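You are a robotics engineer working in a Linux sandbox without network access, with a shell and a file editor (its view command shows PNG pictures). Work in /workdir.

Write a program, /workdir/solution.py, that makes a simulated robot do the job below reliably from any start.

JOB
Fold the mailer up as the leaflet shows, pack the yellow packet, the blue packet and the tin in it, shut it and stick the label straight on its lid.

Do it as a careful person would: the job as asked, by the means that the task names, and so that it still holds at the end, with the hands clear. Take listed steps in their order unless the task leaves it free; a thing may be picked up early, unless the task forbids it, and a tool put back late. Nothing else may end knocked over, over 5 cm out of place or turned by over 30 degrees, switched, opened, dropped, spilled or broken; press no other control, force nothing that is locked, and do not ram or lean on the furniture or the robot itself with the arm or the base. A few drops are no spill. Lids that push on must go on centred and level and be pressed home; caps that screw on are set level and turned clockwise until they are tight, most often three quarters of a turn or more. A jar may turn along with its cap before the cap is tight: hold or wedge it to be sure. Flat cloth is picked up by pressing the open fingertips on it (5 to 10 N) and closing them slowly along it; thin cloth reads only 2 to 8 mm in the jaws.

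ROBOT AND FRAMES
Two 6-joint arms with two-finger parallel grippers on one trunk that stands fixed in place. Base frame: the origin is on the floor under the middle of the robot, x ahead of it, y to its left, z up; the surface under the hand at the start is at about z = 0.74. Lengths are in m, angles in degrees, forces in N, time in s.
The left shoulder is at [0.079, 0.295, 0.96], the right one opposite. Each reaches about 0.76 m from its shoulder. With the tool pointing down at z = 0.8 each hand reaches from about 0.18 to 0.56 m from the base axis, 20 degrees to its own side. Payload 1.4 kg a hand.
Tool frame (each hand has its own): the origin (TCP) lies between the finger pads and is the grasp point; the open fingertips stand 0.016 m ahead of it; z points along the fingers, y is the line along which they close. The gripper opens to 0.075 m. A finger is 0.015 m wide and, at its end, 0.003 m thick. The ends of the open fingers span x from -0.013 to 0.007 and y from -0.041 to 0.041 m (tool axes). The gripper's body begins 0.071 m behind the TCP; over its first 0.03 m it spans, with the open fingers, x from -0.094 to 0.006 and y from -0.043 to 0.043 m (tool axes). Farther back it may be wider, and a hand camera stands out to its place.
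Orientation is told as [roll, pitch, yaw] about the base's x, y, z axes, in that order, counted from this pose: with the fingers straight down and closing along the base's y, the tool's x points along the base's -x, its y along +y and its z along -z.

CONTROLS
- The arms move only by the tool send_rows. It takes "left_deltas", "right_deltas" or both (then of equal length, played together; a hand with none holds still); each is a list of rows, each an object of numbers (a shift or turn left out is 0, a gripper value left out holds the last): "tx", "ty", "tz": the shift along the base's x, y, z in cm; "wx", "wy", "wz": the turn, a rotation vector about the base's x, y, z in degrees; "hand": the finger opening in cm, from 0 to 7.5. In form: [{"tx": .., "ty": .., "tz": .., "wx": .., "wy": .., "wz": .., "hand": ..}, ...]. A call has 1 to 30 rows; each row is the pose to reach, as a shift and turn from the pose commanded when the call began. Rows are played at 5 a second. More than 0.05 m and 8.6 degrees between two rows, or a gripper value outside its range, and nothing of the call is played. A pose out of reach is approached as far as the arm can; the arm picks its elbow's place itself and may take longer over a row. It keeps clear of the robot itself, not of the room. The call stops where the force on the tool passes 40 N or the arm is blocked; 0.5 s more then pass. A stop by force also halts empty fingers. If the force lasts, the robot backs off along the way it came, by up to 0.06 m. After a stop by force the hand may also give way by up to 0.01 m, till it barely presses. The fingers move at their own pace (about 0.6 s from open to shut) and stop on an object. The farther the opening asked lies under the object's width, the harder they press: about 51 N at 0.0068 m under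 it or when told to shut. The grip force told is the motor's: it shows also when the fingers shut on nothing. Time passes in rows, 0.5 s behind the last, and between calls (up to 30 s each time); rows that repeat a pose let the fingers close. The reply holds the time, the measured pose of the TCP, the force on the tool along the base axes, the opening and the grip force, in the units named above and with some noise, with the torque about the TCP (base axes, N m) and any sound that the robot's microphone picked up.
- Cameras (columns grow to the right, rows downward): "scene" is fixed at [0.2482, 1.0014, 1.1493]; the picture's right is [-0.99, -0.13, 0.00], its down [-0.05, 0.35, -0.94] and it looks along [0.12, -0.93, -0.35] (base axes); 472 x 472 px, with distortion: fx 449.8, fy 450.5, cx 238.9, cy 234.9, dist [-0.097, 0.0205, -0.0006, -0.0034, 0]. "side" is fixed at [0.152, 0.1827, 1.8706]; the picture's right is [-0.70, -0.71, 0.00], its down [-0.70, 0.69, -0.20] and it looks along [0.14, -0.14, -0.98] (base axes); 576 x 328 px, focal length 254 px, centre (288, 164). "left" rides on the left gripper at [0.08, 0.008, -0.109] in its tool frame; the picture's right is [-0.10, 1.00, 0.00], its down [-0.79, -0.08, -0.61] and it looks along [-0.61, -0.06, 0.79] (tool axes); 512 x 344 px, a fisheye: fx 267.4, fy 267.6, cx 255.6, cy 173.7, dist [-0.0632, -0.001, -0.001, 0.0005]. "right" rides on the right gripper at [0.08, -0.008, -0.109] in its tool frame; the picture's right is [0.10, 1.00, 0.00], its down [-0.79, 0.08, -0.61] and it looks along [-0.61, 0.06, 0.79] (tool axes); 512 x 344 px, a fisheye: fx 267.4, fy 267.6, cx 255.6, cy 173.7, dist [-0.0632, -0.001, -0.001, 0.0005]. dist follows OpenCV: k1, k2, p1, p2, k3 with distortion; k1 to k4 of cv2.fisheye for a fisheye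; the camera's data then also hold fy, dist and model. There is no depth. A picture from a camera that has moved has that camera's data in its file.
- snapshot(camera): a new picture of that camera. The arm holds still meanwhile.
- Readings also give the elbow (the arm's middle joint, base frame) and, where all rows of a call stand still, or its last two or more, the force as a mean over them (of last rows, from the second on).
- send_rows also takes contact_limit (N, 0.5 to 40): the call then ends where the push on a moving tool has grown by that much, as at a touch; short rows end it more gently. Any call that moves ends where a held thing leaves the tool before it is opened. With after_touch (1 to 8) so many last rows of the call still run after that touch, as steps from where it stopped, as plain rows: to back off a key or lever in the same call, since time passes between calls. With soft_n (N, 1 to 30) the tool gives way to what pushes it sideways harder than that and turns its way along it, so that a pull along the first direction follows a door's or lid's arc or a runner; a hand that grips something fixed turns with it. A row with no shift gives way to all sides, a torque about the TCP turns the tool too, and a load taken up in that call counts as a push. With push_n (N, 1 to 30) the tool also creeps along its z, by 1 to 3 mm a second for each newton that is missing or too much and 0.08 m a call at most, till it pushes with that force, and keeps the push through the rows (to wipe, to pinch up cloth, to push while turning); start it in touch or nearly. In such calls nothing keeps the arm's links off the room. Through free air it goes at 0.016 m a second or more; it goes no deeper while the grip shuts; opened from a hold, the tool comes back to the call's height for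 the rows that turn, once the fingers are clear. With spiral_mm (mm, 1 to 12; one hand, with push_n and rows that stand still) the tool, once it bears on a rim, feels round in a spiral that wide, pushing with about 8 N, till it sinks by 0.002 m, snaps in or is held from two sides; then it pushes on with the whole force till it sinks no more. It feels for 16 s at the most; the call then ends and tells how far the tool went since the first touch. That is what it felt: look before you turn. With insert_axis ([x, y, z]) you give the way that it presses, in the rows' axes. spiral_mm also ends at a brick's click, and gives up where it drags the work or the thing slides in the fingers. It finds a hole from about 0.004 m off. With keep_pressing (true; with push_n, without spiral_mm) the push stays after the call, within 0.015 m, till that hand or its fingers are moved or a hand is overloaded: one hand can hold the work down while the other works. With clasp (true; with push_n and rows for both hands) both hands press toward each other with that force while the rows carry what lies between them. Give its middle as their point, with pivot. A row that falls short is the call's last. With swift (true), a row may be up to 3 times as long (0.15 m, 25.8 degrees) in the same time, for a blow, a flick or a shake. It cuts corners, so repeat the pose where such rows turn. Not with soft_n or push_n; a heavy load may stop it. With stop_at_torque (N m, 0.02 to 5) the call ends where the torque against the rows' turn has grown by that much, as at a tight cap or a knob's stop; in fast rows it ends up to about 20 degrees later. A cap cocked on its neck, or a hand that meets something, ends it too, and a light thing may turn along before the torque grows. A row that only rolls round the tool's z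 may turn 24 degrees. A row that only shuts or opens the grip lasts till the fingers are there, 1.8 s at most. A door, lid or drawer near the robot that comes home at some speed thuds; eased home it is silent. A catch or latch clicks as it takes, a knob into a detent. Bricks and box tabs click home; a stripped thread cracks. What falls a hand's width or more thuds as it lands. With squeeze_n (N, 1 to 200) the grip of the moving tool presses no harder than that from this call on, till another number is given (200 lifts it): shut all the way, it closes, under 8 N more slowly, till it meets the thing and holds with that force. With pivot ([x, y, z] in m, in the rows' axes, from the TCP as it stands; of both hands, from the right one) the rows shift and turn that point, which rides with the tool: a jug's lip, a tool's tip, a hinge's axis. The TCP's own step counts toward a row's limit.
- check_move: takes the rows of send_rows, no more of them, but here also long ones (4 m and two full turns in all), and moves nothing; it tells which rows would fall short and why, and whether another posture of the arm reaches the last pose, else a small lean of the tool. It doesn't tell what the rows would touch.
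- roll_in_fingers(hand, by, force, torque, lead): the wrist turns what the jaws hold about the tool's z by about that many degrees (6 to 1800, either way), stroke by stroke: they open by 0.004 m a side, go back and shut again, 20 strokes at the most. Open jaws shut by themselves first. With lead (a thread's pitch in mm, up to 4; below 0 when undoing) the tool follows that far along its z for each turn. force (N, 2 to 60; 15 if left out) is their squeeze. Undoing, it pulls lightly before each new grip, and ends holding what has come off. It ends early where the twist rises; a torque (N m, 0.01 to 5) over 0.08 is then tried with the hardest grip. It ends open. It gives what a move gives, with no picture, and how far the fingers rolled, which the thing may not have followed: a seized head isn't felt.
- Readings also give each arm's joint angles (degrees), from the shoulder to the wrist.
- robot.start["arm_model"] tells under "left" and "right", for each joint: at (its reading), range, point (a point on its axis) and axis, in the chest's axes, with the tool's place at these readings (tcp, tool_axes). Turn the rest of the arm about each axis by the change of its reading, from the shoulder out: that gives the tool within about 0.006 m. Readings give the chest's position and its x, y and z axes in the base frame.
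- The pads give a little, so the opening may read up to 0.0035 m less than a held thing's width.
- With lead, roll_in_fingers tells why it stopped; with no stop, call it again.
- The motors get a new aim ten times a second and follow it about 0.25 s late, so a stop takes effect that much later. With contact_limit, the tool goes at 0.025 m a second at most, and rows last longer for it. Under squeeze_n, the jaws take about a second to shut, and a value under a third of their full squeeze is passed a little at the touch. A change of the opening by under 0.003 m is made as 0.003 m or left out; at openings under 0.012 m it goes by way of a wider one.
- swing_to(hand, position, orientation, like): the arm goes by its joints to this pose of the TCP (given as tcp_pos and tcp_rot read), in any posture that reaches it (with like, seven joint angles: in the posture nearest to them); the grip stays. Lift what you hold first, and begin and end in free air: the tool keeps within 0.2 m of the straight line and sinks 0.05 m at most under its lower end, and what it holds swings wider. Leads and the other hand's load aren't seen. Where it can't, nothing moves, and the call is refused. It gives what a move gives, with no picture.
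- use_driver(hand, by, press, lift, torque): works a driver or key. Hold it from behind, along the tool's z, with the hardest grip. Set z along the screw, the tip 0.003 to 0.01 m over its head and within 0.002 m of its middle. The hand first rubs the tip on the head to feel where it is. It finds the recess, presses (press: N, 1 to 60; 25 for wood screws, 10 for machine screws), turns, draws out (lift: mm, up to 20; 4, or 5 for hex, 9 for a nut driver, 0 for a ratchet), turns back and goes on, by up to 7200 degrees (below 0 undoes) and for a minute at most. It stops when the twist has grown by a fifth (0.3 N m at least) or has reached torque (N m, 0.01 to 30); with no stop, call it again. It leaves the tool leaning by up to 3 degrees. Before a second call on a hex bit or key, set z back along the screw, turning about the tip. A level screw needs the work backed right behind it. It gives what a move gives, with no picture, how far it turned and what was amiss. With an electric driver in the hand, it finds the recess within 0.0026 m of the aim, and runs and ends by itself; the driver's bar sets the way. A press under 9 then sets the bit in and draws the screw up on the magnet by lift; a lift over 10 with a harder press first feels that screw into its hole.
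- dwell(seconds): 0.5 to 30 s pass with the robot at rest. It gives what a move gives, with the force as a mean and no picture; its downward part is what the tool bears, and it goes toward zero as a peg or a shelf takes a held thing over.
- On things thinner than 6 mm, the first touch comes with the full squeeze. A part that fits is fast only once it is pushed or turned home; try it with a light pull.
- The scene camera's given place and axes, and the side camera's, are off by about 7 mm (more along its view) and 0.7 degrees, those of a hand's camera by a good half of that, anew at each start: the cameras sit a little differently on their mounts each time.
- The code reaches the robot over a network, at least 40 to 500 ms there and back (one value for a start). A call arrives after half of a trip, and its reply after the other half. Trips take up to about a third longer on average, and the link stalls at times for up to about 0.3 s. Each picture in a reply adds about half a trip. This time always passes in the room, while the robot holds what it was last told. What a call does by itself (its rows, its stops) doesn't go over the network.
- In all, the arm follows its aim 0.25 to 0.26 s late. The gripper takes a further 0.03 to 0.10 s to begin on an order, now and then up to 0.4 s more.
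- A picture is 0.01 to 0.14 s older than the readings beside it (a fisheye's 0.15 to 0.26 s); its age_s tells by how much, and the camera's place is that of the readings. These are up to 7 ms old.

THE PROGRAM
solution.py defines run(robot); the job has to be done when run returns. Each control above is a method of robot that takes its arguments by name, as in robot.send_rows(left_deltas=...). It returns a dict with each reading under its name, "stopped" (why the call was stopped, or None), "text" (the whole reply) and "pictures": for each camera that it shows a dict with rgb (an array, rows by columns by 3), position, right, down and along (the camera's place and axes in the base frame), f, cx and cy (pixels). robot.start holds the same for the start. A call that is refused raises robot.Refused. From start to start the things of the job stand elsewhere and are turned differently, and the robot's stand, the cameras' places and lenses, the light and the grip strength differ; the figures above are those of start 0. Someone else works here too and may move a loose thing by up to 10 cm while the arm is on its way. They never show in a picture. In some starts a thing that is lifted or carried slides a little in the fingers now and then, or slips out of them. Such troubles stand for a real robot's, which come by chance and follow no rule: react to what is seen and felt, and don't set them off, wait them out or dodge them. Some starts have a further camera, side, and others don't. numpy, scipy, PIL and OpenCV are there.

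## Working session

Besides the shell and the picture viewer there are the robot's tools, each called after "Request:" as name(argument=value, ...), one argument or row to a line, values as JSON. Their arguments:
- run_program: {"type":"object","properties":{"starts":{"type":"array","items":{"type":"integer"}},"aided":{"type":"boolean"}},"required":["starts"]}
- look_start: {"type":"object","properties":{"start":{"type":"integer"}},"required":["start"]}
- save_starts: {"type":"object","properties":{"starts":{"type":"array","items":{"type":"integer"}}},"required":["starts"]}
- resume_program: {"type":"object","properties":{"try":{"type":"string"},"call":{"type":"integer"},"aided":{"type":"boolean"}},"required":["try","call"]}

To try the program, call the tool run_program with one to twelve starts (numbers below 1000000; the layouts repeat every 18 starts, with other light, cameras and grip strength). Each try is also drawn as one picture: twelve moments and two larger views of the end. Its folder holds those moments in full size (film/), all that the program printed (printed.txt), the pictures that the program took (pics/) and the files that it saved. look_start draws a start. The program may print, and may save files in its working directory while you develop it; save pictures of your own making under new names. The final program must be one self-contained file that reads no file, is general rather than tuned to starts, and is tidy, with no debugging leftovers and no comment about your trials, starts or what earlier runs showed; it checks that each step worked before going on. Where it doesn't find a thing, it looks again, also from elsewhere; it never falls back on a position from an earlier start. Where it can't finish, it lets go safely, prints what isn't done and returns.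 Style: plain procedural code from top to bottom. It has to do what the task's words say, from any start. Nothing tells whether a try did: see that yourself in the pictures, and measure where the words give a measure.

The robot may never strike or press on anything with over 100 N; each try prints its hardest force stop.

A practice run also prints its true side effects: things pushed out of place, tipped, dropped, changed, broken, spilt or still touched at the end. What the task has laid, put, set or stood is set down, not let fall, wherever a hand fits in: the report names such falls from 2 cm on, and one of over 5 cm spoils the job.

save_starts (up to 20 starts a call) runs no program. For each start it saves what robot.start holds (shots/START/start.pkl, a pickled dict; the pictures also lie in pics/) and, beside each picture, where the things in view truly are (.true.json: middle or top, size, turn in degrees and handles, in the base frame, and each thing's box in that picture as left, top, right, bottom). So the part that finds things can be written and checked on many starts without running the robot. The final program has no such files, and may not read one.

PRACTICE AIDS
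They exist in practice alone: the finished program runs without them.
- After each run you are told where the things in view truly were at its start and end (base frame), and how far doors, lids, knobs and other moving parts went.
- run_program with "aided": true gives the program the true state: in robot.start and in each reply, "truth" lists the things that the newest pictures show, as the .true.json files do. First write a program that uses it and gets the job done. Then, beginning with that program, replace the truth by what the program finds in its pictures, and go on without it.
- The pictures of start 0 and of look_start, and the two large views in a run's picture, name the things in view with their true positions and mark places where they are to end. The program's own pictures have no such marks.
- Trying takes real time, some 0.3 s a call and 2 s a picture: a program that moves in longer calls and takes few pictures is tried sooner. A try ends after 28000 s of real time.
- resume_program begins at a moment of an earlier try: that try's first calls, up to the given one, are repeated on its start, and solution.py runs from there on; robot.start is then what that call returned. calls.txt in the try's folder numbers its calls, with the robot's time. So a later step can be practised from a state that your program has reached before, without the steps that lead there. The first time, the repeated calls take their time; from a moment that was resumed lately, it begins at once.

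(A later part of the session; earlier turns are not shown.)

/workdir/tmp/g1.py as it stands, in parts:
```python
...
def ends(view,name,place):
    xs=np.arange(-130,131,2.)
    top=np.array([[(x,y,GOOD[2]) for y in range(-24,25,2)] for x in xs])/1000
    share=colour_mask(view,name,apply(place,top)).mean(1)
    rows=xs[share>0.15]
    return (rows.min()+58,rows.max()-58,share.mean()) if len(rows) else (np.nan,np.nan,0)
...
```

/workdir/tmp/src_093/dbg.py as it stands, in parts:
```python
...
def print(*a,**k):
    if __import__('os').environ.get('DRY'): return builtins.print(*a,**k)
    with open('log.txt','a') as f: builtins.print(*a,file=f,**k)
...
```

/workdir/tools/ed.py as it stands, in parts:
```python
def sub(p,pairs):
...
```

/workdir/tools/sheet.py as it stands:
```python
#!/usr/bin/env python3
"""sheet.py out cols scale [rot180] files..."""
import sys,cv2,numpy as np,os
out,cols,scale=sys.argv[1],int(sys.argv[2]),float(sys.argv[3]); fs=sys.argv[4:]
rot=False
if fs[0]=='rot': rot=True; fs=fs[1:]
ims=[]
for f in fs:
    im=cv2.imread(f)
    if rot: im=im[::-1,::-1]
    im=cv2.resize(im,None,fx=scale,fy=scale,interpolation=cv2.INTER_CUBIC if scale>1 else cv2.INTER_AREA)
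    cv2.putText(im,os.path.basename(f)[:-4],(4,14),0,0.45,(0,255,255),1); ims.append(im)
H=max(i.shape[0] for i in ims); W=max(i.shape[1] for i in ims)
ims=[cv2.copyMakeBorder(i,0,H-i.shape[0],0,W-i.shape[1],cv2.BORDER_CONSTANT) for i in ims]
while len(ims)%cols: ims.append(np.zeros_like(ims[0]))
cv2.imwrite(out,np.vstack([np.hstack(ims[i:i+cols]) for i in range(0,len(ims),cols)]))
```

```bash
cd /workdir; grep -n "def slide_in_fingers" -A45 src/c_see.py; sed -n 1,190p src/c_table.py
```

```text
254:def slide_in_fingers(name, tilt):
255-    """How far (mm) the good in the left hand has slid along its length, if that is more than a little."""
256-    view = look("left")
257-    place = fk("left", view["joints"] + S["offset"]["left"]) @ inv(good_grasp(np.eye(4), tilt))
258-    top = np.array(list(product(range(-130, 131, 2), range(-24, 25, 2), [GOOD[2]])))
259-    along = top[colour_mask(view, name, apply(place, top[None] / 1000))[0] > 0, 0]
260-    slide = np.percentile(along, (1, 99)).mean() + 5 if len(along) > 100 else 0
261-    print("#DBG slide", name, len(along), slide)
262-    return slide if abs(slide) > 20 else 0
263-
264-
265-def rectangle(x, near, far):
266-    return np.array([(-x, near), (x, near), (x, far), (-x, far)]) / 1000
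267-
268-
269-def find_label(view):
270-    """The label's place on its feeder, if the picture shows it."""
271-    patches = [(rectangle(58, -19, 95), -1), (rectangle(30, -19, 45), 2)]
272-    middle, reach, cell, yaws = (0.42, -0.3), 0.42, 0.004, np.arange(0, 360, 6)
273-    for _ in range(2):
274-        grid = plane(middle, reach, cell, LABEL_HEIGHT)
275-        level = 0.6 * np.percentile(view["light"], 70)
276-        above_fingers = view["light"][:int(view["cy"])]
277-        evidence = np.clip(3 * np.log((sample(above_fingers, project(view, grid), level) + 1) / level), -1, 1)
278-        place, share = match(evidence, grid, patches, yaws)
279-        middle, reach, cell, yaws = place[:2, 3], 0.13, 0.0008, flat(place)[2] + np.arange(-7, 7.1, 0.5)
280-    return shifted(place, UP * LABEL_HEIGHT) if share > 0.75 else None
281-
282-
283-def fit_label(view, place):
284-    """The label's exact place from its three edges on the dark feeder; None if they are not there."""
285-    points, tangents = along_edges(rectangle(30, -45, 45), 0.003)
286-    points, tangents = (np.c_[v, np.zeros(len(v))][points[:, 1] > -0.017] for v in (points, tangents))
287-    for reach in (30, 15, 6, 3):
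288-        camera = inv(place) @ view["pose"]
289-        pixels, normals = image_normals(view, points, tangents, np.cross(tangents, UP), camera)
290-        steps = np.arange(-reach - 2, reach + 2.1, 0.25)
291-        light = sample(view["light"], pixels[:, None] + normals[:, None] * steps[:, None])
292-        drop = light[:, :-16] - light[:, 16:]
293-        good = drop.max(1) > 0.5 * np.percentile(light, 90)
294-        target = pixels + normals * steps[8:-8][drop.argmax(1), None]
295-
296-        def misfit(x):
297-            errors = ((project(view, points, inv(nudge(x)) @ camera) - target) * normals).sum(1)
298-            return np.r_[errors[good], x[[0, 1, 5]] * 300]
299-


# ---------------------------------------------------------------- fingertip work in the mailer's frame (mm)

TIP = np.array([0, 0, 16.0])


def at(point, R, tip=TIP):
    """The tool's pose with its tip at a point of the mailer's frame."""
    return S["box"] @ tool(point, R, tip)


def pushing(x, y, z):
    """A force or a shift along the mailer's axes."""
    return S["box"][:3, :3] @ np.array([x, y, z], float)


def use_tip(hand, tip=TIP):
    """Name the point of the tool with which the hand presses."""
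    S["tip"][hand] = np.array(tip) / 1000


def tip_place(hand):
    return apply(inv(S["box"]) @ true_pose(hand), S["tip"][hand]) * 1000


def is_resisted(hand):
    """Whether something bears the hand's push; in free air the soft arm runs ahead of its aim."""
    ahead = apply(true_pose(hand), S["tip"][hand]) - apply(S["aim"][hand], S["tip"][hand])
    print("#DBG ahead %.1f" % (ahead @ unit(S["push"][hand]) * 1000))
    return ahead @ unit(S["push"][hand]) < 0.0085


def travel(hand, T, grip=None, **options):
    """To a pose by the joints."""
    go(hand, joint_path(hand, S["aim"][hand], T), grip, **options)


def backed(T, distance):
    return shifted(T, -T[:3, 2] * distance / 1000)


def draw_back(hand, distance):
    """Along the tool's own axis."""
    go(hand, [S["aim"][hand], backed(S["aim"][hand], distance)], rest=0)


# ---------------------------------------------------------------- handling the goods

GOOD_RIM = dense(np.array([(1, 1), (-1, 1), (-1, -1), (1, -1)]) * GOOD[:2] / 2)
LEFT_LOOKOUTS = [(0.45, 0.33), (0.6, 0.35), (0.45, 0.48), (0.32, 0.35), (0.52, 0.2), (0.68, 0.28), (0.62, 0.48),
                 (0.38, 0.18)]
RIGHT_LOOKOUTS = [(0.42, -0.33), (0.3, -0.33), (0.53, -0.33), (0.42, -0.2), (0.42, -0.46), (0.6, -0.42), (0.56, -0.2)]


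def search_goods(names):
    """Look for these goods where they last were, then all over the table's left part."""
    missing = set(names)
    near = [S["goods"][name][:2, 3] for name in names if name in S["goods"]]
    for x, y in near + LEFT_LOOKOUTS:
        missing -= note_goods(overlook("left", np.array([x, y, TABLE]), 0.32))
        if not missing:
            return
    raise Failed("no picture shows the " + " or the ".join(sorted(missing)))


def search_label():
    """Look for the label where it last was, then all over the table's right part."""
    near = [S["feeder"][:2, 3]] if S["feeder"][2, 3] else []
    for x, y in near + RIGHT_LOOKOUTS:
        place = find_label(overlook("right", np.array([x, y, TABLE + LABEL_HEIGHT]), 0.28))
        if place is not None:
            S["feeder"] = place
            dbg_place("label", place)  #DBG
            return
    raise Failed("the label was not found")


def good_grasp(place, tilt):
    """The left tool astride a good that lies at this place, tilted along its length."""
    return place @ tool((0, 0, 3.5 + 6 * sind(tilt)), lean(0, tilt))


def can_grasp(place, tilt):
    grasp = good_grasp(place, tilt)
    return all(can_reach("left", T, 10) for T in (grasp, shifted(grasp, UP * 0.04), backed(grasp, 100)))


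def way_to_grasp(place, tilts=(18, 22, 26)):
    """The first tilt at which a good can be taken, with its place turned to suit; None if there is none."""
    ways = ((tilt, place @ pose(turn(UP, flip))) for tilt in tilts for flip in (0, 180))
    return next((way for way in ways if can_grasp(way[1], way[0])), None)


def room_beside(name):
    """How far (mm) the other goods lie from where this one is grasped."""
    rims = [apply(inv(S["goods"][name]) @ place, GOOD_RIM) for other, place in S["goods"].items() if other != name]
    return min([32] + [from_block(rim, 0, (0.03, 0.023, 1)).min() * 1000 for rim in rims])


def hook_good(place, lengthwise):
    """With the shut fingers, draw a good nearer, or else lengthwise out from beside another."""
    middle, ends = place[:3, 3], apply(place, [(0.035, 0, 0), (-0.035, 0, 0)])
    near, far = sorted(ends, key=lambda point: radial("left", point)[0])
    out = unit((near - shoulder("left")) * (1, 1, 0))
    slant = abs(out @ place[:3, 1])
    beside = near + out * (0.023 / max(slant, 0.66) + 0.012)
    ways = [(beside, out, tilt, 2.5 if slant > 0.55 else 5) for tilt in (50, 35)]
    if lengthwise:
        far = max(ends, key=lambda point: np.linalg.norm(point[:2] - (0.46, 0.36)))
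        ways = [(2 * far - middle, unit(far - middle), tilt, 0) for tilt in (20, 35, 50)]
    elif slant < 0.55:  # the fingers would slide along its side, so they go behind its far end if they can
        ways = [(2 * far - middle, unit(far - middle), tilt, 2.5) for tilt in (35, 50)] + ways
    for behind, out, tilt, load in ways:
        hook = tool((behind + UP * 0.011) * 1000, lean(radial("left", behind)[1], tilt, -90))
        drawn = shifted(hook, -out * 0.085)
        if can_reach("left", hook, 3) and can_reach("left", drawn, 3):
            print("#DBG way", slant, tilt, load)
            glide("left", shifted(hook, UP * 0.03 - out * 0.03), 0)
            go("left", shifted(hook, UP * 0.012), step=0.015, rest=0)
            go("left", [hook, (hook, -load * UP)], step=0.003)
            go("left", [(drawn, -load * UP), drawn, shifted(drawn, UP * 0.04)], step=0.008)
            return
    raise Failed("a thing to be packed lies out of reach")


def holds_good():
    return abs(width("left") - 45) < 5


def pick_good(names):
    """Take up the first of these goods that is easy to get at. Gives its name and the tool's tilt."""
    use_tip("left")
    misses = 0
    for _ in range(14):
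        ways = {name: way_to_grasp(S["goods"][name], (18, 22, 26, 10, 30, 2, -8)) for name in names}
        name = min(names, key=lambda name: (ways[name] is None, -min(room_beside(name), 20)))
        if ways[name] is None or room_beside(name) < 10:
            print("#DBG hook", name, room_beside(name))
            search_goods([name])
            hook_good(S["goods"][name], ways[name] is not None)
            search_goods(names)
            continue
        tilt, place = ways[name]
        glide("left", backed(good_grasp(place, tilt), 100), OPEN)
        if name not in note_goods(look("left")):
            search_goods([name])
            continue
        seen_at = min(S["goods"][name], S["goods"][name] @ pose(turn(UP, 180)), key=lambda T: gap(T, place)[1])
        if gap(seen_at, place)[0] > 0.012 or gap(seen_at, place)[1] > 8 or room_beside(name) < 10:
            continue
        opening = 43 + room_beside(name)
        grasp = good_grasp(seen_at @ pose(p=(0, (0, 0, 1, -1)[misses % 4] * (opening - 43) / 4000, 0)), tilt)
        go("left", shifted(grasp, UP * 0.03), opening, rest=0)
        go("left", grasp, step=0.004)
        if true_pose("left")[2, 3] < grasp[2, 3] + 0.009:
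            go("left", grasp, 0, squeeze_n=25)
        sh("left", "picked")  #DBG
        if holds_good():
            go("left", shifted(grasp, UP * 0.035), step=0.012)
        if holds_good():
            return name, tilt
        misses += 1
        go("left", [(S["aim"]["left"], np.zeros(3), opening), shifted(grasp, UP * 0.035), backed(grasp, 100)])
        search_goods([name])
    raise Failed(f"the {name} could not be picked up")


def set_down(T):
    """Lower the held good until it bears, and let it go."""
    go("left", shifted(T, UP * 0.01), step=0.015, rest=0)
    go("left", [T, (T, -3 * UP)], step=0.003)
    sh("left", "set")  #DBG
    go("left", T, 54)


def out_of_the_way(place, reach=0.3):
    rim = apply(place, GOOD_RIM)[:, :2]
    return min(np.linalg.norm(rim - middle, axis=1).min() for middle in (S["work"], (0.41, 0.14))) > reach


def parking_place(name, tilt):
    """A free place beside the working area from which the good is easy to take again."""
    others = np.vstack([apply(T, GOOD_RIM) for other, T in S["goods"].items() if other != name])
    choices = product(np.arange(S["edge"] + 0.04, 0.6, 0.02), np.arange(0.54, 0.2, -0.02), range(-45, 106, 15))
    places = [on_table(*choice) for choice in choices]
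    places.sort(key=lambda T: np.linalg.norm(T[:2, 3] - (0.3, 0.6)) + 0.0003 * abs(flat(T)[2] - 70))
    for reach, place in product((0.3, 0.285, 0.27), places):
        if out_of_the_way(place, reach) and from_block(apply(inv(place), others), 0, (0.07, 0.05, 1)).min() > 0:
            if can_grasp(place, tilt) and way_to_grasp(place):
```

```bash
cd /workdir; grep -n -B12 -A25 "568 -32" runs/093_start283/log.txt | cut -c1-220; ls runs/093_start283 runs/093_start283/pics | head -100
```

```text
1-CK calibrate 41
2-see label [   0.392   -0.289 -113.5  ] err 5,0,-0.1
3-see blue packet [  0.455   0.462 106.928] err -7,-5,0.3
4-see tin [ 0.647  0.393 51.843] err 1,-9,0.2
5-see tin [ 0.652  0.398 52.431] err -5,-8,0.8
6-see blue packet [  0.454   0.463 107.354] err -8,-5,0.8
7-see yellow packet [ 0.344  0.41  51.582] err -4,8,-0.0
8-CK set_out 52
9-see yellow packet [ 0.343  0.414 52.125] err -1,11,0.5
10-see blue packet [  0.453   0.467 107.354] err -12,-6,0.8
11-picked l t163 -319,289,3 e -2,-1,-2 F 0,-0,0 w44.4  |481 46 741 -42 t0
12:#DBG slide blue packet 568 -32.0
13-set l t175 -465,288,4 e -1,-2,-1 F 0,-1,5 w44.8  |481 46 741 -42 t0
14-see yellow packet [ 0.343  0.412 51.843] err -3,10,0.2
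15-see blue packet [ 0.341  0.562 59.859] err 1,-9,0.3
16-see tin [ 0.636  0.397 52.306] err 5,-20,0.7
17-see yellow packet [ 0.347  0.412 52.028] err 0,7,0.4
18-picked l t194 -357,176,4 e -1,-2,-1 F 0,-0,0 w44.4  |481 46 741 -42 t0
19-#DBG slide yellow packet 364 -1.6299999999999955
20-set l t204 -385,298,5 e -1,-1,-0 F 0,1,6 w44.4  |481 46 741 -42 t0
21-see yellow packet [ 0.409  0.52  59.859] err 2,9,0.3
22-see blue packet [ 0.343  0.564 60.101] err -2,-9,0.5
23-see yellow packet [ 0.41   0.529 60.461] err 9,13,0.9
24-see tin [ 0.654  0.398 51.582] err -6,-6,-0.0
25-#DBG hook tin 32
26-see tin [ 0.653  0.399 52.001] err -7,-8,0.4
27-#DBG way 0.7060750536949422 50 2.5
28-see tin [ 0.571  0.389 52.306] err -6,-5,0.7
29-see yellow packet [ 0.411  0.524 60.255] err 6,9,0.7
30-see blue packet [ 0.343  0.568 60.255] err -6,-11,0.7
31-see tin [ 0.569  0.389 52.306] err -5,-7,0.7
32-picked l t252 -180,313,3 e -2,-0,-2 F 1,1,0 w45.5  |481 46 741 -42 t0
33-#DBG slide tin 445 0.0
34-set l t262 -315,337,3 e -3,-2,-3 F -1,-0,4 w45.5  |481 46 741 -42 t0
35-see yellow packet [ 0.41   0.522 59.859] err 4,9,0.3
36-see tin [ 0.487  0.5   59.621] err -3,-9,0.0
37-CK clear_goods 108
runs/093_start283:
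calls.txt
ck_calibrate.pkl
ck_clear_goods.pkl
ck_face_robot.pkl
ck_fold_long_walls.pkl
ck_fold_sides.pkl
ck_front.pkl
ck_lean.pkl
ck_lears.pkl
ck_lrolled.pkl
ck_rears.pkl
ck_rrolled.pkl
ck_rside.pkl
ck_set_out.pkl
ck_turn_blank.pkl
film
film.png
loc01.pkl
loc02.pkl
loc03.pkl
loc04.pkl
loc05.pkl
loc06.pkl
loc07.pkl
loc08.pkl
loc09.pkl
loc10.pkl
loc11.pkl
loc12.pkl
loc13.pkl
loc14.pkl
loc15.pkl
loc16.pkl
loc17.pkl
loc18.pkl
loc19.pkl
loc20.pkl
loc21.pkl
loc22.pkl
loc23.pkl
loc24.pkl
loc25.pkl
loc26.pkl
loc27.pkl
loc28.pkl
loc29.pkl
loc30.pkl
log.txt
pics
printed.txt
solution.py

runs/093_start283/pics:
000_left.json
000_left.png
000_right.json
000_right.png
000_scene.json
000_scene.png
000_side.json
000_side.png
002_scene.json
002_scene.png
003_left.json
003_left.png
004_right.json
004_right.png
007_left.json
007_left.png
010_left.json
010_left.png
013_left.json
013_left.png
017_left.json
017_left.png
020_left.json
020_left.png
023_left.json
023_left.png
025_left.json
025_left.png
029_left.json
029_left.png
034_right.json
034_right.png
037_right.json
037_right.png
040_right.json
040_right.png
042_right.json
042_right.png
045_right.json
045_right.png
049_right.json
049_right.png
052_right.json
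052_right.png
054_right.json
054_right.png
```

```bash
cd /workdir; sed -n 52,80p runs/093_start283/calls.txt | cut -c1-140; ls runs/093_start283/pics | grep -E "^0(5|6|7)" | grep png; sed -n 190,225p src/c_table.py
```

```text
52 148.7 s snapshot
53 154.3 s send_rows
54 154.8 s snapshot
55 156.8 s send_rows
56 159.8 s send_rows
57 162.9 s send_rows
58 164.8 s send_rows
59 169.4 s send_rows
60 169.8 s snapshot
61 171.1 s send_rows
62 172.5 s send_rows
63 174.8 s send_rows
64 176.4 s send_rows
65 177.5 s send_rows
66 181.3 s send_rows
67 181.7 s snapshot
68 185.7 s send_rows
69 186.1 s snapshot
70 187.9 s send_rows
71 190.8 s send_rows
72 193.9 s send_rows
73 195.9 s send_rows
74 198.9 s send_rows
75 199.3 s snapshot
76 200.7 s send_rows
77 202.0 s send_rows
78 204.3 s send_rows
79 205.8 s send_rows
80 207.0 s send_rows
052_right.png
054_right.png
058_right.png
062_left.png
064_left.png
066_left.png
069_left.png
072_left.png
079_left.png
            if can_grasp(place, tilt) and way_to_grasp(place):
                return place
    raise Failed(f"no room to put the {name} aside")


def clear_goods():
    """Put aside what lies where the blank will be turned, and bring nearer what is hard to reach."""
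    put = dict.fromkeys(HUES, np.eye(4))
    for _ in range(9):
        names = [name for name, place in S["goods"].items()
                 if gap(place, put[name])[0] > 0.02 and not (out_of_the_way(place) and way_to_grasp(place))]
        if not names:
            return glide("left", parked("left"), OPEN)
        name, tilt = pick_good(sorted(names, key=lambda name: np.linalg.norm(S["goods"][name][:2, 3] - (0.36, 0.56))))
        place = parking_place(name, tilt)
        above = shifted(good_grasp(place, tilt), UP * 0.035)
        glide("left", above)
        if holds_good():
            grasp = good_grasp(place @ pose(p=(-slide_in_fingers(name, tilt) / 1000, 0, 0)), tilt)
            go("left", shifted(grasp, UP * 0.035), rest=0)
            set_down(grasp)
            go("left", shifted(grasp, UP * 0.035), rest=0)
            S["goods"][name] = put[name] = place
        search_goods([name])
    raise Failed("the goods could not be put aside")


# ---------------------------------------------------------------- turning the flat blank

# Pairs of opposite edges by which the blank can be clasped: a point on each, and the way into the card from the first.
CLASPS = [((-x, y), (x, y), 0) for x, y in ((137.5, -86), (137.5, 86), (143.5, 188), (241.5, 0), (75, 256))]
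CLASPS += [((x, -126), (x, 297.5), 90) for x in (-42, 42, -22, 22)]
CLASPS = [(a + (way,), b + (way + 180,))[::order] for a, b, way in CLASPS for order in (1, -1)]
MIDDLE = pose(p=(0, 0.045, 0))
CLASP_OPENING = 16
```

```bash
cd /workdir; ls runs/093_start283/pics/*_left.png | sed -n 8,20p; python3 tools/sheet.py tmp/v.png 3 1 runs/093_start283/pics/062_left.png runs/093_start283/pics/064_left.png runs/093_start283/pics/066_left.png runs/093_start283/pics/069_left.png runs/093_start283/pics/072_left.png runs/093_start283/pics/079_left.png
```

```text
runs/093_start283/pics/023_left.png
runs/093_start283/pics/025_left.png
runs/093_start283/pics/029_left.png
runs/093_start283/pics/062_left.png
runs/093_start283/pics/064_left.png
runs/093_start283/pics/066_left.png
runs/093_start283/pics/069_left.png
runs/093_start283/pics/072_left.png
runs/093_start283/pics/079_left.png
runs/093_start283/pics/087_left.png
runs/093_start283/pics/090_left.png
runs/093_start283/pics/097_left.png
runs/093_start283/pics/105_left.png
```

View /workdir/tmp/v.png

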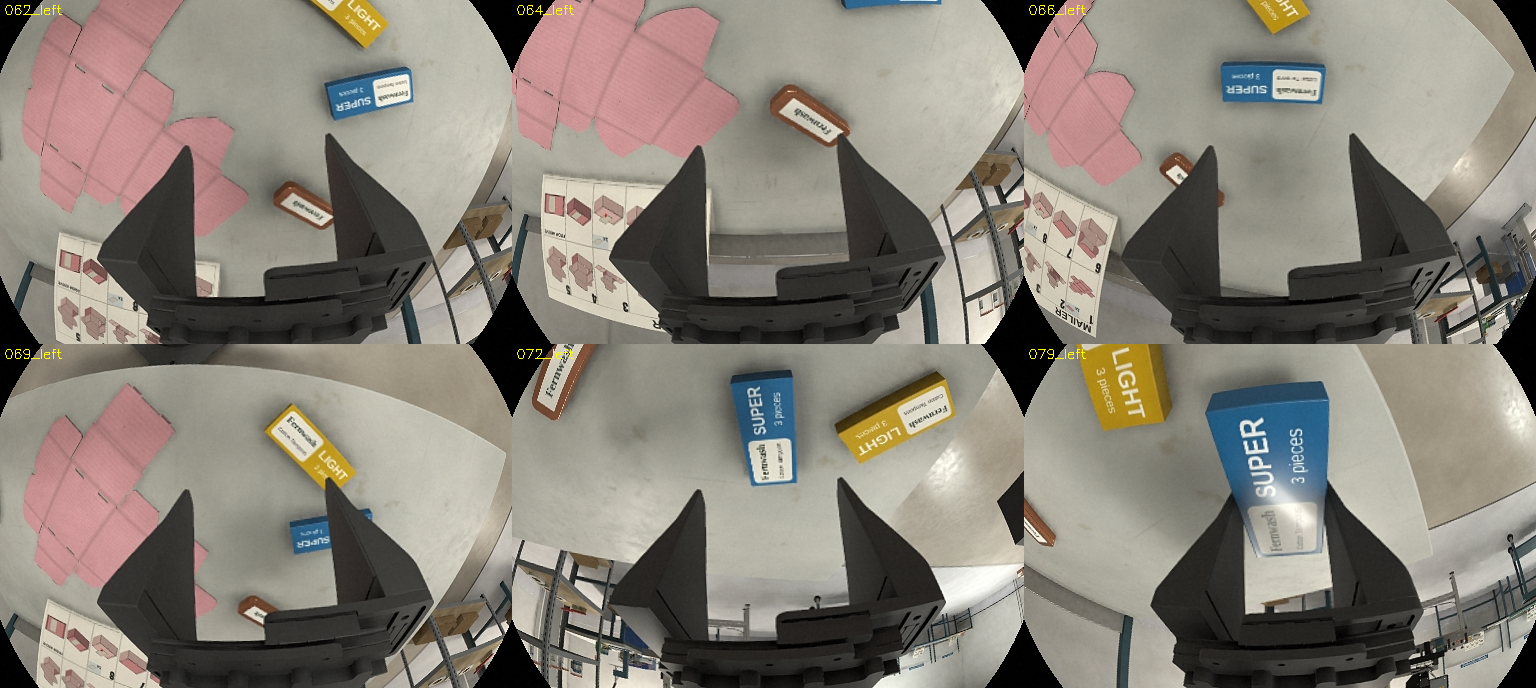

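```bash
cd /workdir; ls -t tmp/*.py | head -8; cat $(ls -t tmp/*.py | grep -v exp_ | head -3) | head -90; cat src/dbg.py
```

```text
tmp/l3.py
tmp/lp2.py
tmp/lp.py
tmp/g1.py
tmp/l1.py
tmp/p4.py
tmp/p3.py
tmp/q.py
import re,glob,sys,numpy as np
for f in sorted(glob.glob(f'/workdir/runs/{sys.argv[1]}_start*/log.txt')):
    o={}; way=''
    for l in open(f):
        m=re.match(r'label (\w+) t\d+ w\S+ \[(.*?)\] \[(.*?)\] yaw (\S+)/(\S+)',l)
        if m:
            c=np.array(eval(m[2]))[:2]*1000; r=np.array([float(x) for x in m[3].split()])[:2]; a=np.radians(float(m[5])); R=np.array([[np.cos(a),-np.sin(a)],[np.sin(a),np.cos(a)]])
            o[m[1]]=(c-R@r,r,R,float(m[5]))
        if 'DBG way (' in l: way=l[9:l.index(')')+1].replace(' ','')
    if 'pressed' in o:
        d=lambda a,b:'%d,%d,%d'%(*((o[b][0]-o[a][0])@o[a][2]),o[b][3]-o[a][3])
        print(f[14:17],f[23:26],way,d('above','laid'),d('laid','lifted'),d('lifted','pressed'),'Y %d>%d'%(o['laid'][1][1],o['lifted'][1][1]),end=' | ')
import sys,glob,pickle,json,time
import numpy as np
src=open('/workdir/solution.py').read(); G={}; exec(src,G); globals().update({k:v for k,v in G.items() if k!='print'})
for d in ('080_start162','080_start167','084_start205','091_start262','084_start208','091_start261','091_start267'):
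    S.clear(); S.update(pickle.load(open(f'/workdir/runs/{d}/ck_pushed.pkl','rb'))); print(d,np.round(flat(S['feeder']),3))
    for way in [(1,s,p) for s,p in ((0,64),(0,70),(0,76),(-10,76) if S['feeder'][0,3]<.33 else (10,64))]:
        w=38+(way[2]-64)*1.6
        taking = ((-51, 45, 76, OPEN), (-52,0,way[2],w), (-28, 10, way[2]), (30, 110, 76))
        laying = ((10, 77, 60), (-22, 9, 60), (-22, 9, 90, 30), (22, 0, 95, 44, 1), (8, 40, 90, 75, 1))
        tk = [label_pose(S["feeder"], way, *values)[0] for values in taking]
        ly = [label_pose(lid_frame(S['box']), way, *values)[0] for values in laying]
        print('  ',way,'st',*[round((from_block(c,*STAND)-r).min()*1000) for c,r in [balls('right',T) for T in tk]],'sp',*[round(spare('right',T)) for T in tk],'|',*[round(spare('right',T)) for T in ly])
import sys,glob,pickle,json,time
import numpy as np
src=open('/workdir/solution.py').read(); G={}; exec(src,G); globals().update({k:v for k,v in G.items() if k!='print'})
for d in sorted(glob.glob('/workdir/runs/0[89][0-4]_start*/ck_pushed.pkl'),key=lambda f:int(f.split('start')[1].split('/')[0])%18):
    S.clear(); S.update(pickle.load(open(d,'rb'))); t=time.time()
    way=max(LABEL_WAYS,key=lambda w:label_ease(S['box'],w))
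    st=min((from_block(c,*STAND)-r).min() for c,r in [balls('right',label_pose(S['feeder'],way,*v)[0]) for v in ((-52,0,way[2],38+(way[2]-64)*1.6),(-28,10,way[2]))])
    n=int(d.split('start')[1].split('/')[0]); print(n%18,n,way,'%.0f st%.0f %.1fs'%(label_ease(S['box'],way),st*1000,time.time()-t),end=' | ')


import pickle
np.set_printoptions(precision=4, suppress=True, linewidth=200)
MUTE=[]
def force(hand):
    return np.array(S["reply"].get(hand + "_mean force", S["reply"][hand + "_ft_force"]))
def angles(t=None):
    t=t or S['reply'].get('truth') or []
    t=[x for x in t if not(abs(x.get('now',0)-90)<2.6 and ('wall' in x['name'] or 'ear' in x['name']))]
    m=[x for x in t if x['name']=='mailer']
    return ' '.join(f"{''.join(w[0] for w in x['name'].split()[1:]) if x['name']!='mailer lid' else 'lid'}={x['now']:.0f}" for x in t if abs(x.get('now',0))>2.5 and not any(k in x['name'] for k in MUTE))+(" |%.0f %.0f %.0f %.0f t%.0f"%(*np.array(m[0]['centre'])*1000,m[0]['yaw'],m[0]['tilt']) if m else '')
def sh(h,tag=''):
    pt=S['tip'][h]*1000
    f=lambda T:apply(inv(S['box'])@T,np.array(pt)/1000)*1000
    j=lambda v,n=0:','.join('%.*f'%(n,x) for x in v)
    print(tag,h[0],'t%.0f'%S['reply']['clock'],j(f(true_pose(h))),'e',j(f(true_pose(h))-f(S['aim'][h])),'F',j(force(h)@S['box'][:3,:3]),'w%.1f'%width(h),angles())
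def dump():
    print('STATE',repr({k:{h:np.round(S[k][h],6).tolist() for h in HANDS} for k in ('offset','mount','slack','sent','aim')}|{'box':np.round(S['box'],6).tolist()}))
import base64, zlib
class Counter:
    def __init__(s,r,n=0): s.r=r; s.n=n; s.start=r.start; s.Refused=r.Refused
    def __getattr__(s,k):
        f=getattr(s.r,k)
        def g(**kw):
            s.n+=1; o=f(**kw)
            for l in o.get('text','').splitlines():
                if l and not l.startswith(('left_','right_','clock','chest','truth','right joints','left joints','stops so far','taken','picture','scene','left:','right:')): print('!!',l[:170])
            if 'truth' in o: S['truth']=o['truth']; S['truths']=S.get('truths',[])[-3:]+[o['truth']]
            return o
        return g
def checkpoint(name):
    if name in('calibrate','turn_blank') and S.get('truth') is not None:
        B=tbox() if name=='turn_blank' else S.get('t0')
        if B is not None: S['tcorr']=S['box']@inv(B)
    st={k:v for k,v in S.items() if k not in ('robot',)}; st['calls']=S['robot'].n
    st['reply']={k:v for k,v in S['reply'].items() if k!='pictures'}
    pickle.dump(st,open(f'ck_{name}.pkl','wb')); print('CK',name,S['robot'].n)
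def restore(robot):
    S.clear(); S.update(pickle.loads(zlib.decompress(base64.b64decode(CKPT)))); S['robot']=Counter(robot,S['calls'])
    S.setdefault('clicks',0); S.setdefault('adrift',set()); S.setdefault('grip',{h:float(np.clip(round(width(h)),0,75)) for h in HANDS}); S.setdefault('push',{h:np.zeros(3) for h in HANDS}); S.setdefault('tip',{h:np.array([0,0,.016]) for h in HANDS})

def FB(*f): return S['box'][:3,:3]@np.array(f,float)
def tip(h): return apply(inv(S['box'])@true_pose(h),S['tip'][h])*1000
def tbox():
    m=[x for x in S.get('truth') or [] if x['name']=='mailer']
    return on_table(*m[0]['centre'][:2],m[0]['yaw']) if m else None
def sync():
    if 'tcorr' not in S: S['tcorr']=S['box']@inv(tbox())
    if tbox() is not None: S['box']=S['tcorr']@tbox()
def ang(n): return [x['now'] for x in S.get('truth') or [] if x['name']=='mailer '+n]
def fest(h):
    """force at the tip from the joints' deflection, box frame"""
    q=ik(h,read_pose(h))[0]; qc=ik(h,S['sent'][h])[0]; J=jacobian(h,q,apply(read_pose(h),S['tip'][h]))[:,:3]
    w=1/(LAG*STIFFNESS); return np.linalg.lstsq(J*w[:,None],(qc-q)*STIFFNESS*w,rcond=None)[0]@S['box'][:3,:3]
def both(paths,grips=None,**o): return move({h:joint_path(h,S['aim'][h],T) for h,T in paths.items()},grips,**o)
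def A(): return angles().split('|')[0]
def cen(n):
    r=[x['centre'] for x in S['truth'] if x['name']=='mailer '+n]
    return np.array(r[0]) if r else np.full(3,np.nan)
def guard(mm=25):
    m=[x for x in S['truth'] if x['name']=='mailer']; b=S['box']; sync()
    if m and (m[0]['tilt']>6 or gap(b,S['box'])[0]>mm/1000): raise Failed('box moved')
def tnames(): return {x['name']:x for x in S.get('truth') or []}
def dbg_place(name,place):
    c=[x for x in S.get('truth') or [] if x['name']==name.split()[-1]]
    if not c: print('see',name,np.round(flat(place),3)); return
    t=min(c,key=lambda x:np.hypot(*(place[:2,3]-x['centre'][:2]))); T=S.get('tcorr',np.eye(4))@on_table(*t['centre'][:2],t['yaw']); d=flat(inv(T)@place)
    print('see',name,np.round(flat(place),3),'err %.0f,%.0f,%.1f'%(d[0]*1000,d[1]*1000,wrap(2*d[2])/2))
TN={'front':'front wall','back':'back wall','tuck':'tuck flap','lid':'lid'}|{f'{h} {a}':f'{h} {b}' for h in HANDS for a,b in (('front ear','front ear'),('back ear','back ear'),('wing','lid wing'),('outer','outer wall'),('top','wall top'),('inner','inner wall'))}
def seen(views,unsure,state,doubt,share):
    import time
    tr={}
    for t in S.get('truths',[])[-len(views):]: tr.update({x['name']:x for x in t})
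    S['nloc']=S.get('nloc',0)+1; m=tr.get('mailer') or tr.get('mailer inside'); e=''
    if m:
        d=flat(inv(S.get('tcorr',np.eye(4))@on_table(*m['centre'][:2],m['yaw']))@on_table(*state[:3])); e='err %.1f,%.1f,%.1f t%s'%(d[0]*1000,d[1]*1000,d[2],m.get('tilt'))
    mv=flat(inv(S['box'])@on_table(*state[:3]))
    print('LOC',S['nloc'],'t%.0f'%S['reply']['clock'],'share %.2f doubt %.1f moved %.0f,%.0f,%.0f'%(share,doubt[:2].max()*1000,mv[0]*1000,mv[1]*1000,mv[2]),e,' '.join('%s %.0f(%.0f)/%.0f'%(n,state[3+HINGES.index(n)],doubt[3+HINGES.index(n)],tr.get('mailer '+TN[n],{}).get('now',np.nan)) for n in unsure))
    pickle.dump(dict(views=[{k:v for k,v in w.items() if k not in('light','tint','pink','evidence')} for w in views],white=S['white'],box=S['box'],angles=dict(S['angles']),unsure=unsure,truth=tr,tcorr=S.get('tcorr'),state=state),open('loc%02d.pkl'%S['nloc'],'wb'))
    if 0:
        state=state.copy(); bad=[]
        if np.hypot(*d[:2])>.006 or abs(d[2])>3 or share<.55 or doubt[:2].max()>.003: state[:3]=flat(S['tcorr']@on_table(*m['centre'][:2],m['yaw'])); bad.append('pose'); share=1; doubt=doubt*0
        for i,n in enumerate(HINGES):
            t=tr.get('mailer '+TN[n],{}).get('now')
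            if t is not None and n in unsure and abs(t-state[3+i])>10: state[3+i]=t; bad.append(n)
        off=['%s %.0f/%.0f'%(n,S['angles'].get(n,0),tr['mailer '+TN[n]]['now']) for n in HINGES if n not in unsure and 'mailer '+TN[n] in tr and abs(tr['mailer '+TN[n]]['now']-S['angles'].get(n,0))>8]
        if bad or off: print('   SUBST',bad,'OFF',off)
        if m.get('tilt',0)>20: raise Failed('tipped')
    return state,doubt,share
def lab(tag):
    look('right'); t=[x for x in S.get('truth') or [] if x['name']=='label']; B=tbox()
    print('label',tag,'t%.0f w%.2f'%(S['reply']['clock'],width('right')),' '.join(f"{x['centre']} {np.round(apply(inv(B),x['centre'])*1000) if B is not None else ''} yaw {x['yaw']}/{flat(B)[2] if B is not None else 0:.0f} tilt {x['tilt']} {x['foot_top_z']}" for x in t))

def dbg_rows(rows):
    for h,r in rows.items():
        m,T=min(((spare(h,x[0]),x[0]) for x in r),key=lambda a:a[0])
        if m<0: print('LIMIT',h,'%.0f'%m,np.round(np.degrees(ik(h,T)[0])))
def s2(h,t):
    a=[ang(h+' '+n)[0] if ang(h+' '+n) else np.nan for n in('outer wall','wall top','inner wall')]; c=np.cumsum(a); m=tnames().get('mailer')
    e=tip_place(h)-apply(inv(S['box'])@S['aim'][h],S['tip'][h])*1000
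    print(t,'t%.0f w%.1f'%(S['reply']['clock'],width(h)),*a,'X%.1f z%.1f'%(90.8+cosd(c)@[73.08,6.6,73.9],1.5+sind(c)@[73.08,6.6,73.9]),'F%.0f,%.0f,%.0f'%tuple(force(h)@S['box'][:3,:3]),'e%.0f,%.0f,%.0f'%tuple(e),'|%.0f %.0f %.0f t%.0f'%(*np.array(m['centre'][:2])*1000,m['yaw'],m['tilt']) if m else '')
import builtins
def print(*a,**k):
    if __import__('os').environ.get('DRY'): return builtins.print(*a,**k)
    with open('log.txt','a') as f: builtins.print(*a,file=f,**k)
def guarded(f):
    import traceback
    try: f()
    except Exception as e: print(traceback.format_exc()[-700:]); builtins.print('FAILED',repr(e)[:150],'t',S['reply']['clock'])
def lab2(tag):
    t=[x for x in S.get('truth') or [] if x['name']=='label']; F=S['feeder']; R=inv(F)@true_pose('right'); w=width('right'); sg=np.sign(R[1,1])
    n,f=(apply(R,(0,k*sg*w/2000,.016))*1000 for k in(-1,1))
    if t and 'l0' not in S: S['l0']=on_table(*t[0]['centre'][:2],t[0]['yaw'])
    print(tag,'t%.0f w%.1f near %.0f,%.1f,%.1f far %.0f,%.0f'%(S['reply']['clock'],w,*n,*f[1:]),*(['lab',np.round(apply(inv(S['l0']),t[0]['centre'])*1000-[0,0,75]),t[0]['yaw'],t[0]['tilt'],np.round(np.array(t[0]['foot_top_z'])*1000-815)] if t else []))
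```

```bash
cd /workdir
python3 - <<'E'
import sys; sys.path.insert(0,'tools')
from ed import sub
sub('src/c_see.py',[('''    slide = np.percentile(along, (1, 99)).mean() + 5 if len(along) > 100 else 0
    print("#DBG slide", name, len(along), slide)
    return slide if abs(slide) > 20 else 0
''','''    ends = np.percentile(along, (1, 99)) + 5 if len(along) > 100 else np.zeros(2)
    print("#DBG slide", name, len(along), ends.round())
    juts_out = np.abs(ends).max() > 72  # glare can hide an end, but cannot make the good look longer
    return ends.mean() if juts_out and abs(ends.mean()) > 20 else 0
''')])
E
grep -n "^def look" -A32 src/a_base.py; grep -n "def colour_mask" -A14 src/c_see.py
```

```text
417:def look(name):
418-    return view_of(name, S["robot"].snapshot(camera=name)["pictures"][name])
419-
420-
421-def project(view, P, T=None):
422-    """Pixels of base-frame points; T stands in for the camera's pose."""
423-    T = view["pose"] if T is None else T
424-    x, y, z = np.moveaxis((np.asarray(P) - T[:3, 3]) @ T[:3, :3], -1, 0)
425-    if view.get("model") == "fisheye":
426-        r = np.hypot(x, y) + 1e-12
427-        t = np.minimum(np.arctan2(r, z), 1.7)
428-        scale = t * np.polyval([*view["dist"][::-1], 1], t * t) / r
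429-        u, v = x * scale, y * scale
430-    else:
431-        u, v = np.clip(x / np.maximum(z, 1e-6), -1.5, 1.5), np.clip(y / np.maximum(z, 1e-6), -1.5, 1.5)
432-        if "dist" in view:
433-            k1, k2, p1, p2, k3 = view["dist"]
434-            r2 = u * u + v * v
435-            scale = np.polyval([k3, k2, k1, 1], r2)
436-            u, v = (u * scale + 2 * p1 * u * v + p2 * (r2 + 2 * u * u),
437-                    v * scale + p1 * (r2 + 2 * v * v) + 2 * p2 * u * v)
438-    return np.stack([view["f"] * u + view["cx"], view.get("fy", view["f"]) * v + view["cy"]], -1)
439-
440-
441-def sample(image, pixels, outside=0.0):
442-    return map_coordinates(image, [pixels[..., 1], pixels[..., 0]], order=1, cval=outside)
220:def colour_mask(view, name, points):
221-    """Which of the points show the good's colour."""
222-    red, green, blue = view["tint"].transpose(2, 0, 1)
223-    hue, strength = np.degrees(np.arctan2(green - blue, red - green)), np.hypot(green - blue, red - green)
224-    coloured = (abs(wrap(hue - HUES[name])) < 13) & (strength > 0.24)
225-    return (sample(coloured.astype(np.float32), project(view, points)) > 0.5).astype(np.uint8)
226-
227-
228-def find_good(view, name):
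229-    """The good's place, if the picture shows all of it lying flat."""
230-    cell = 0.0015
231-    grid = plane((0.5, 0.3), 0.45, cell, GOOD[2] / 2000)
232-    mask = colour_mask(view, name, grid)
233-    mask = cv2.morphologyEx(cv2.morphologyEx(mask, cv2.MORPH_CLOSE, np.ones((5, 5))), cv2.MORPH_OPEN, np.ones((2, 2)))
234-    for contour in cv2.findContours(mask, cv2.RETR_EXTERNAL, cv2.CHAIN_APPROX_SIMPLE)[0]:
```

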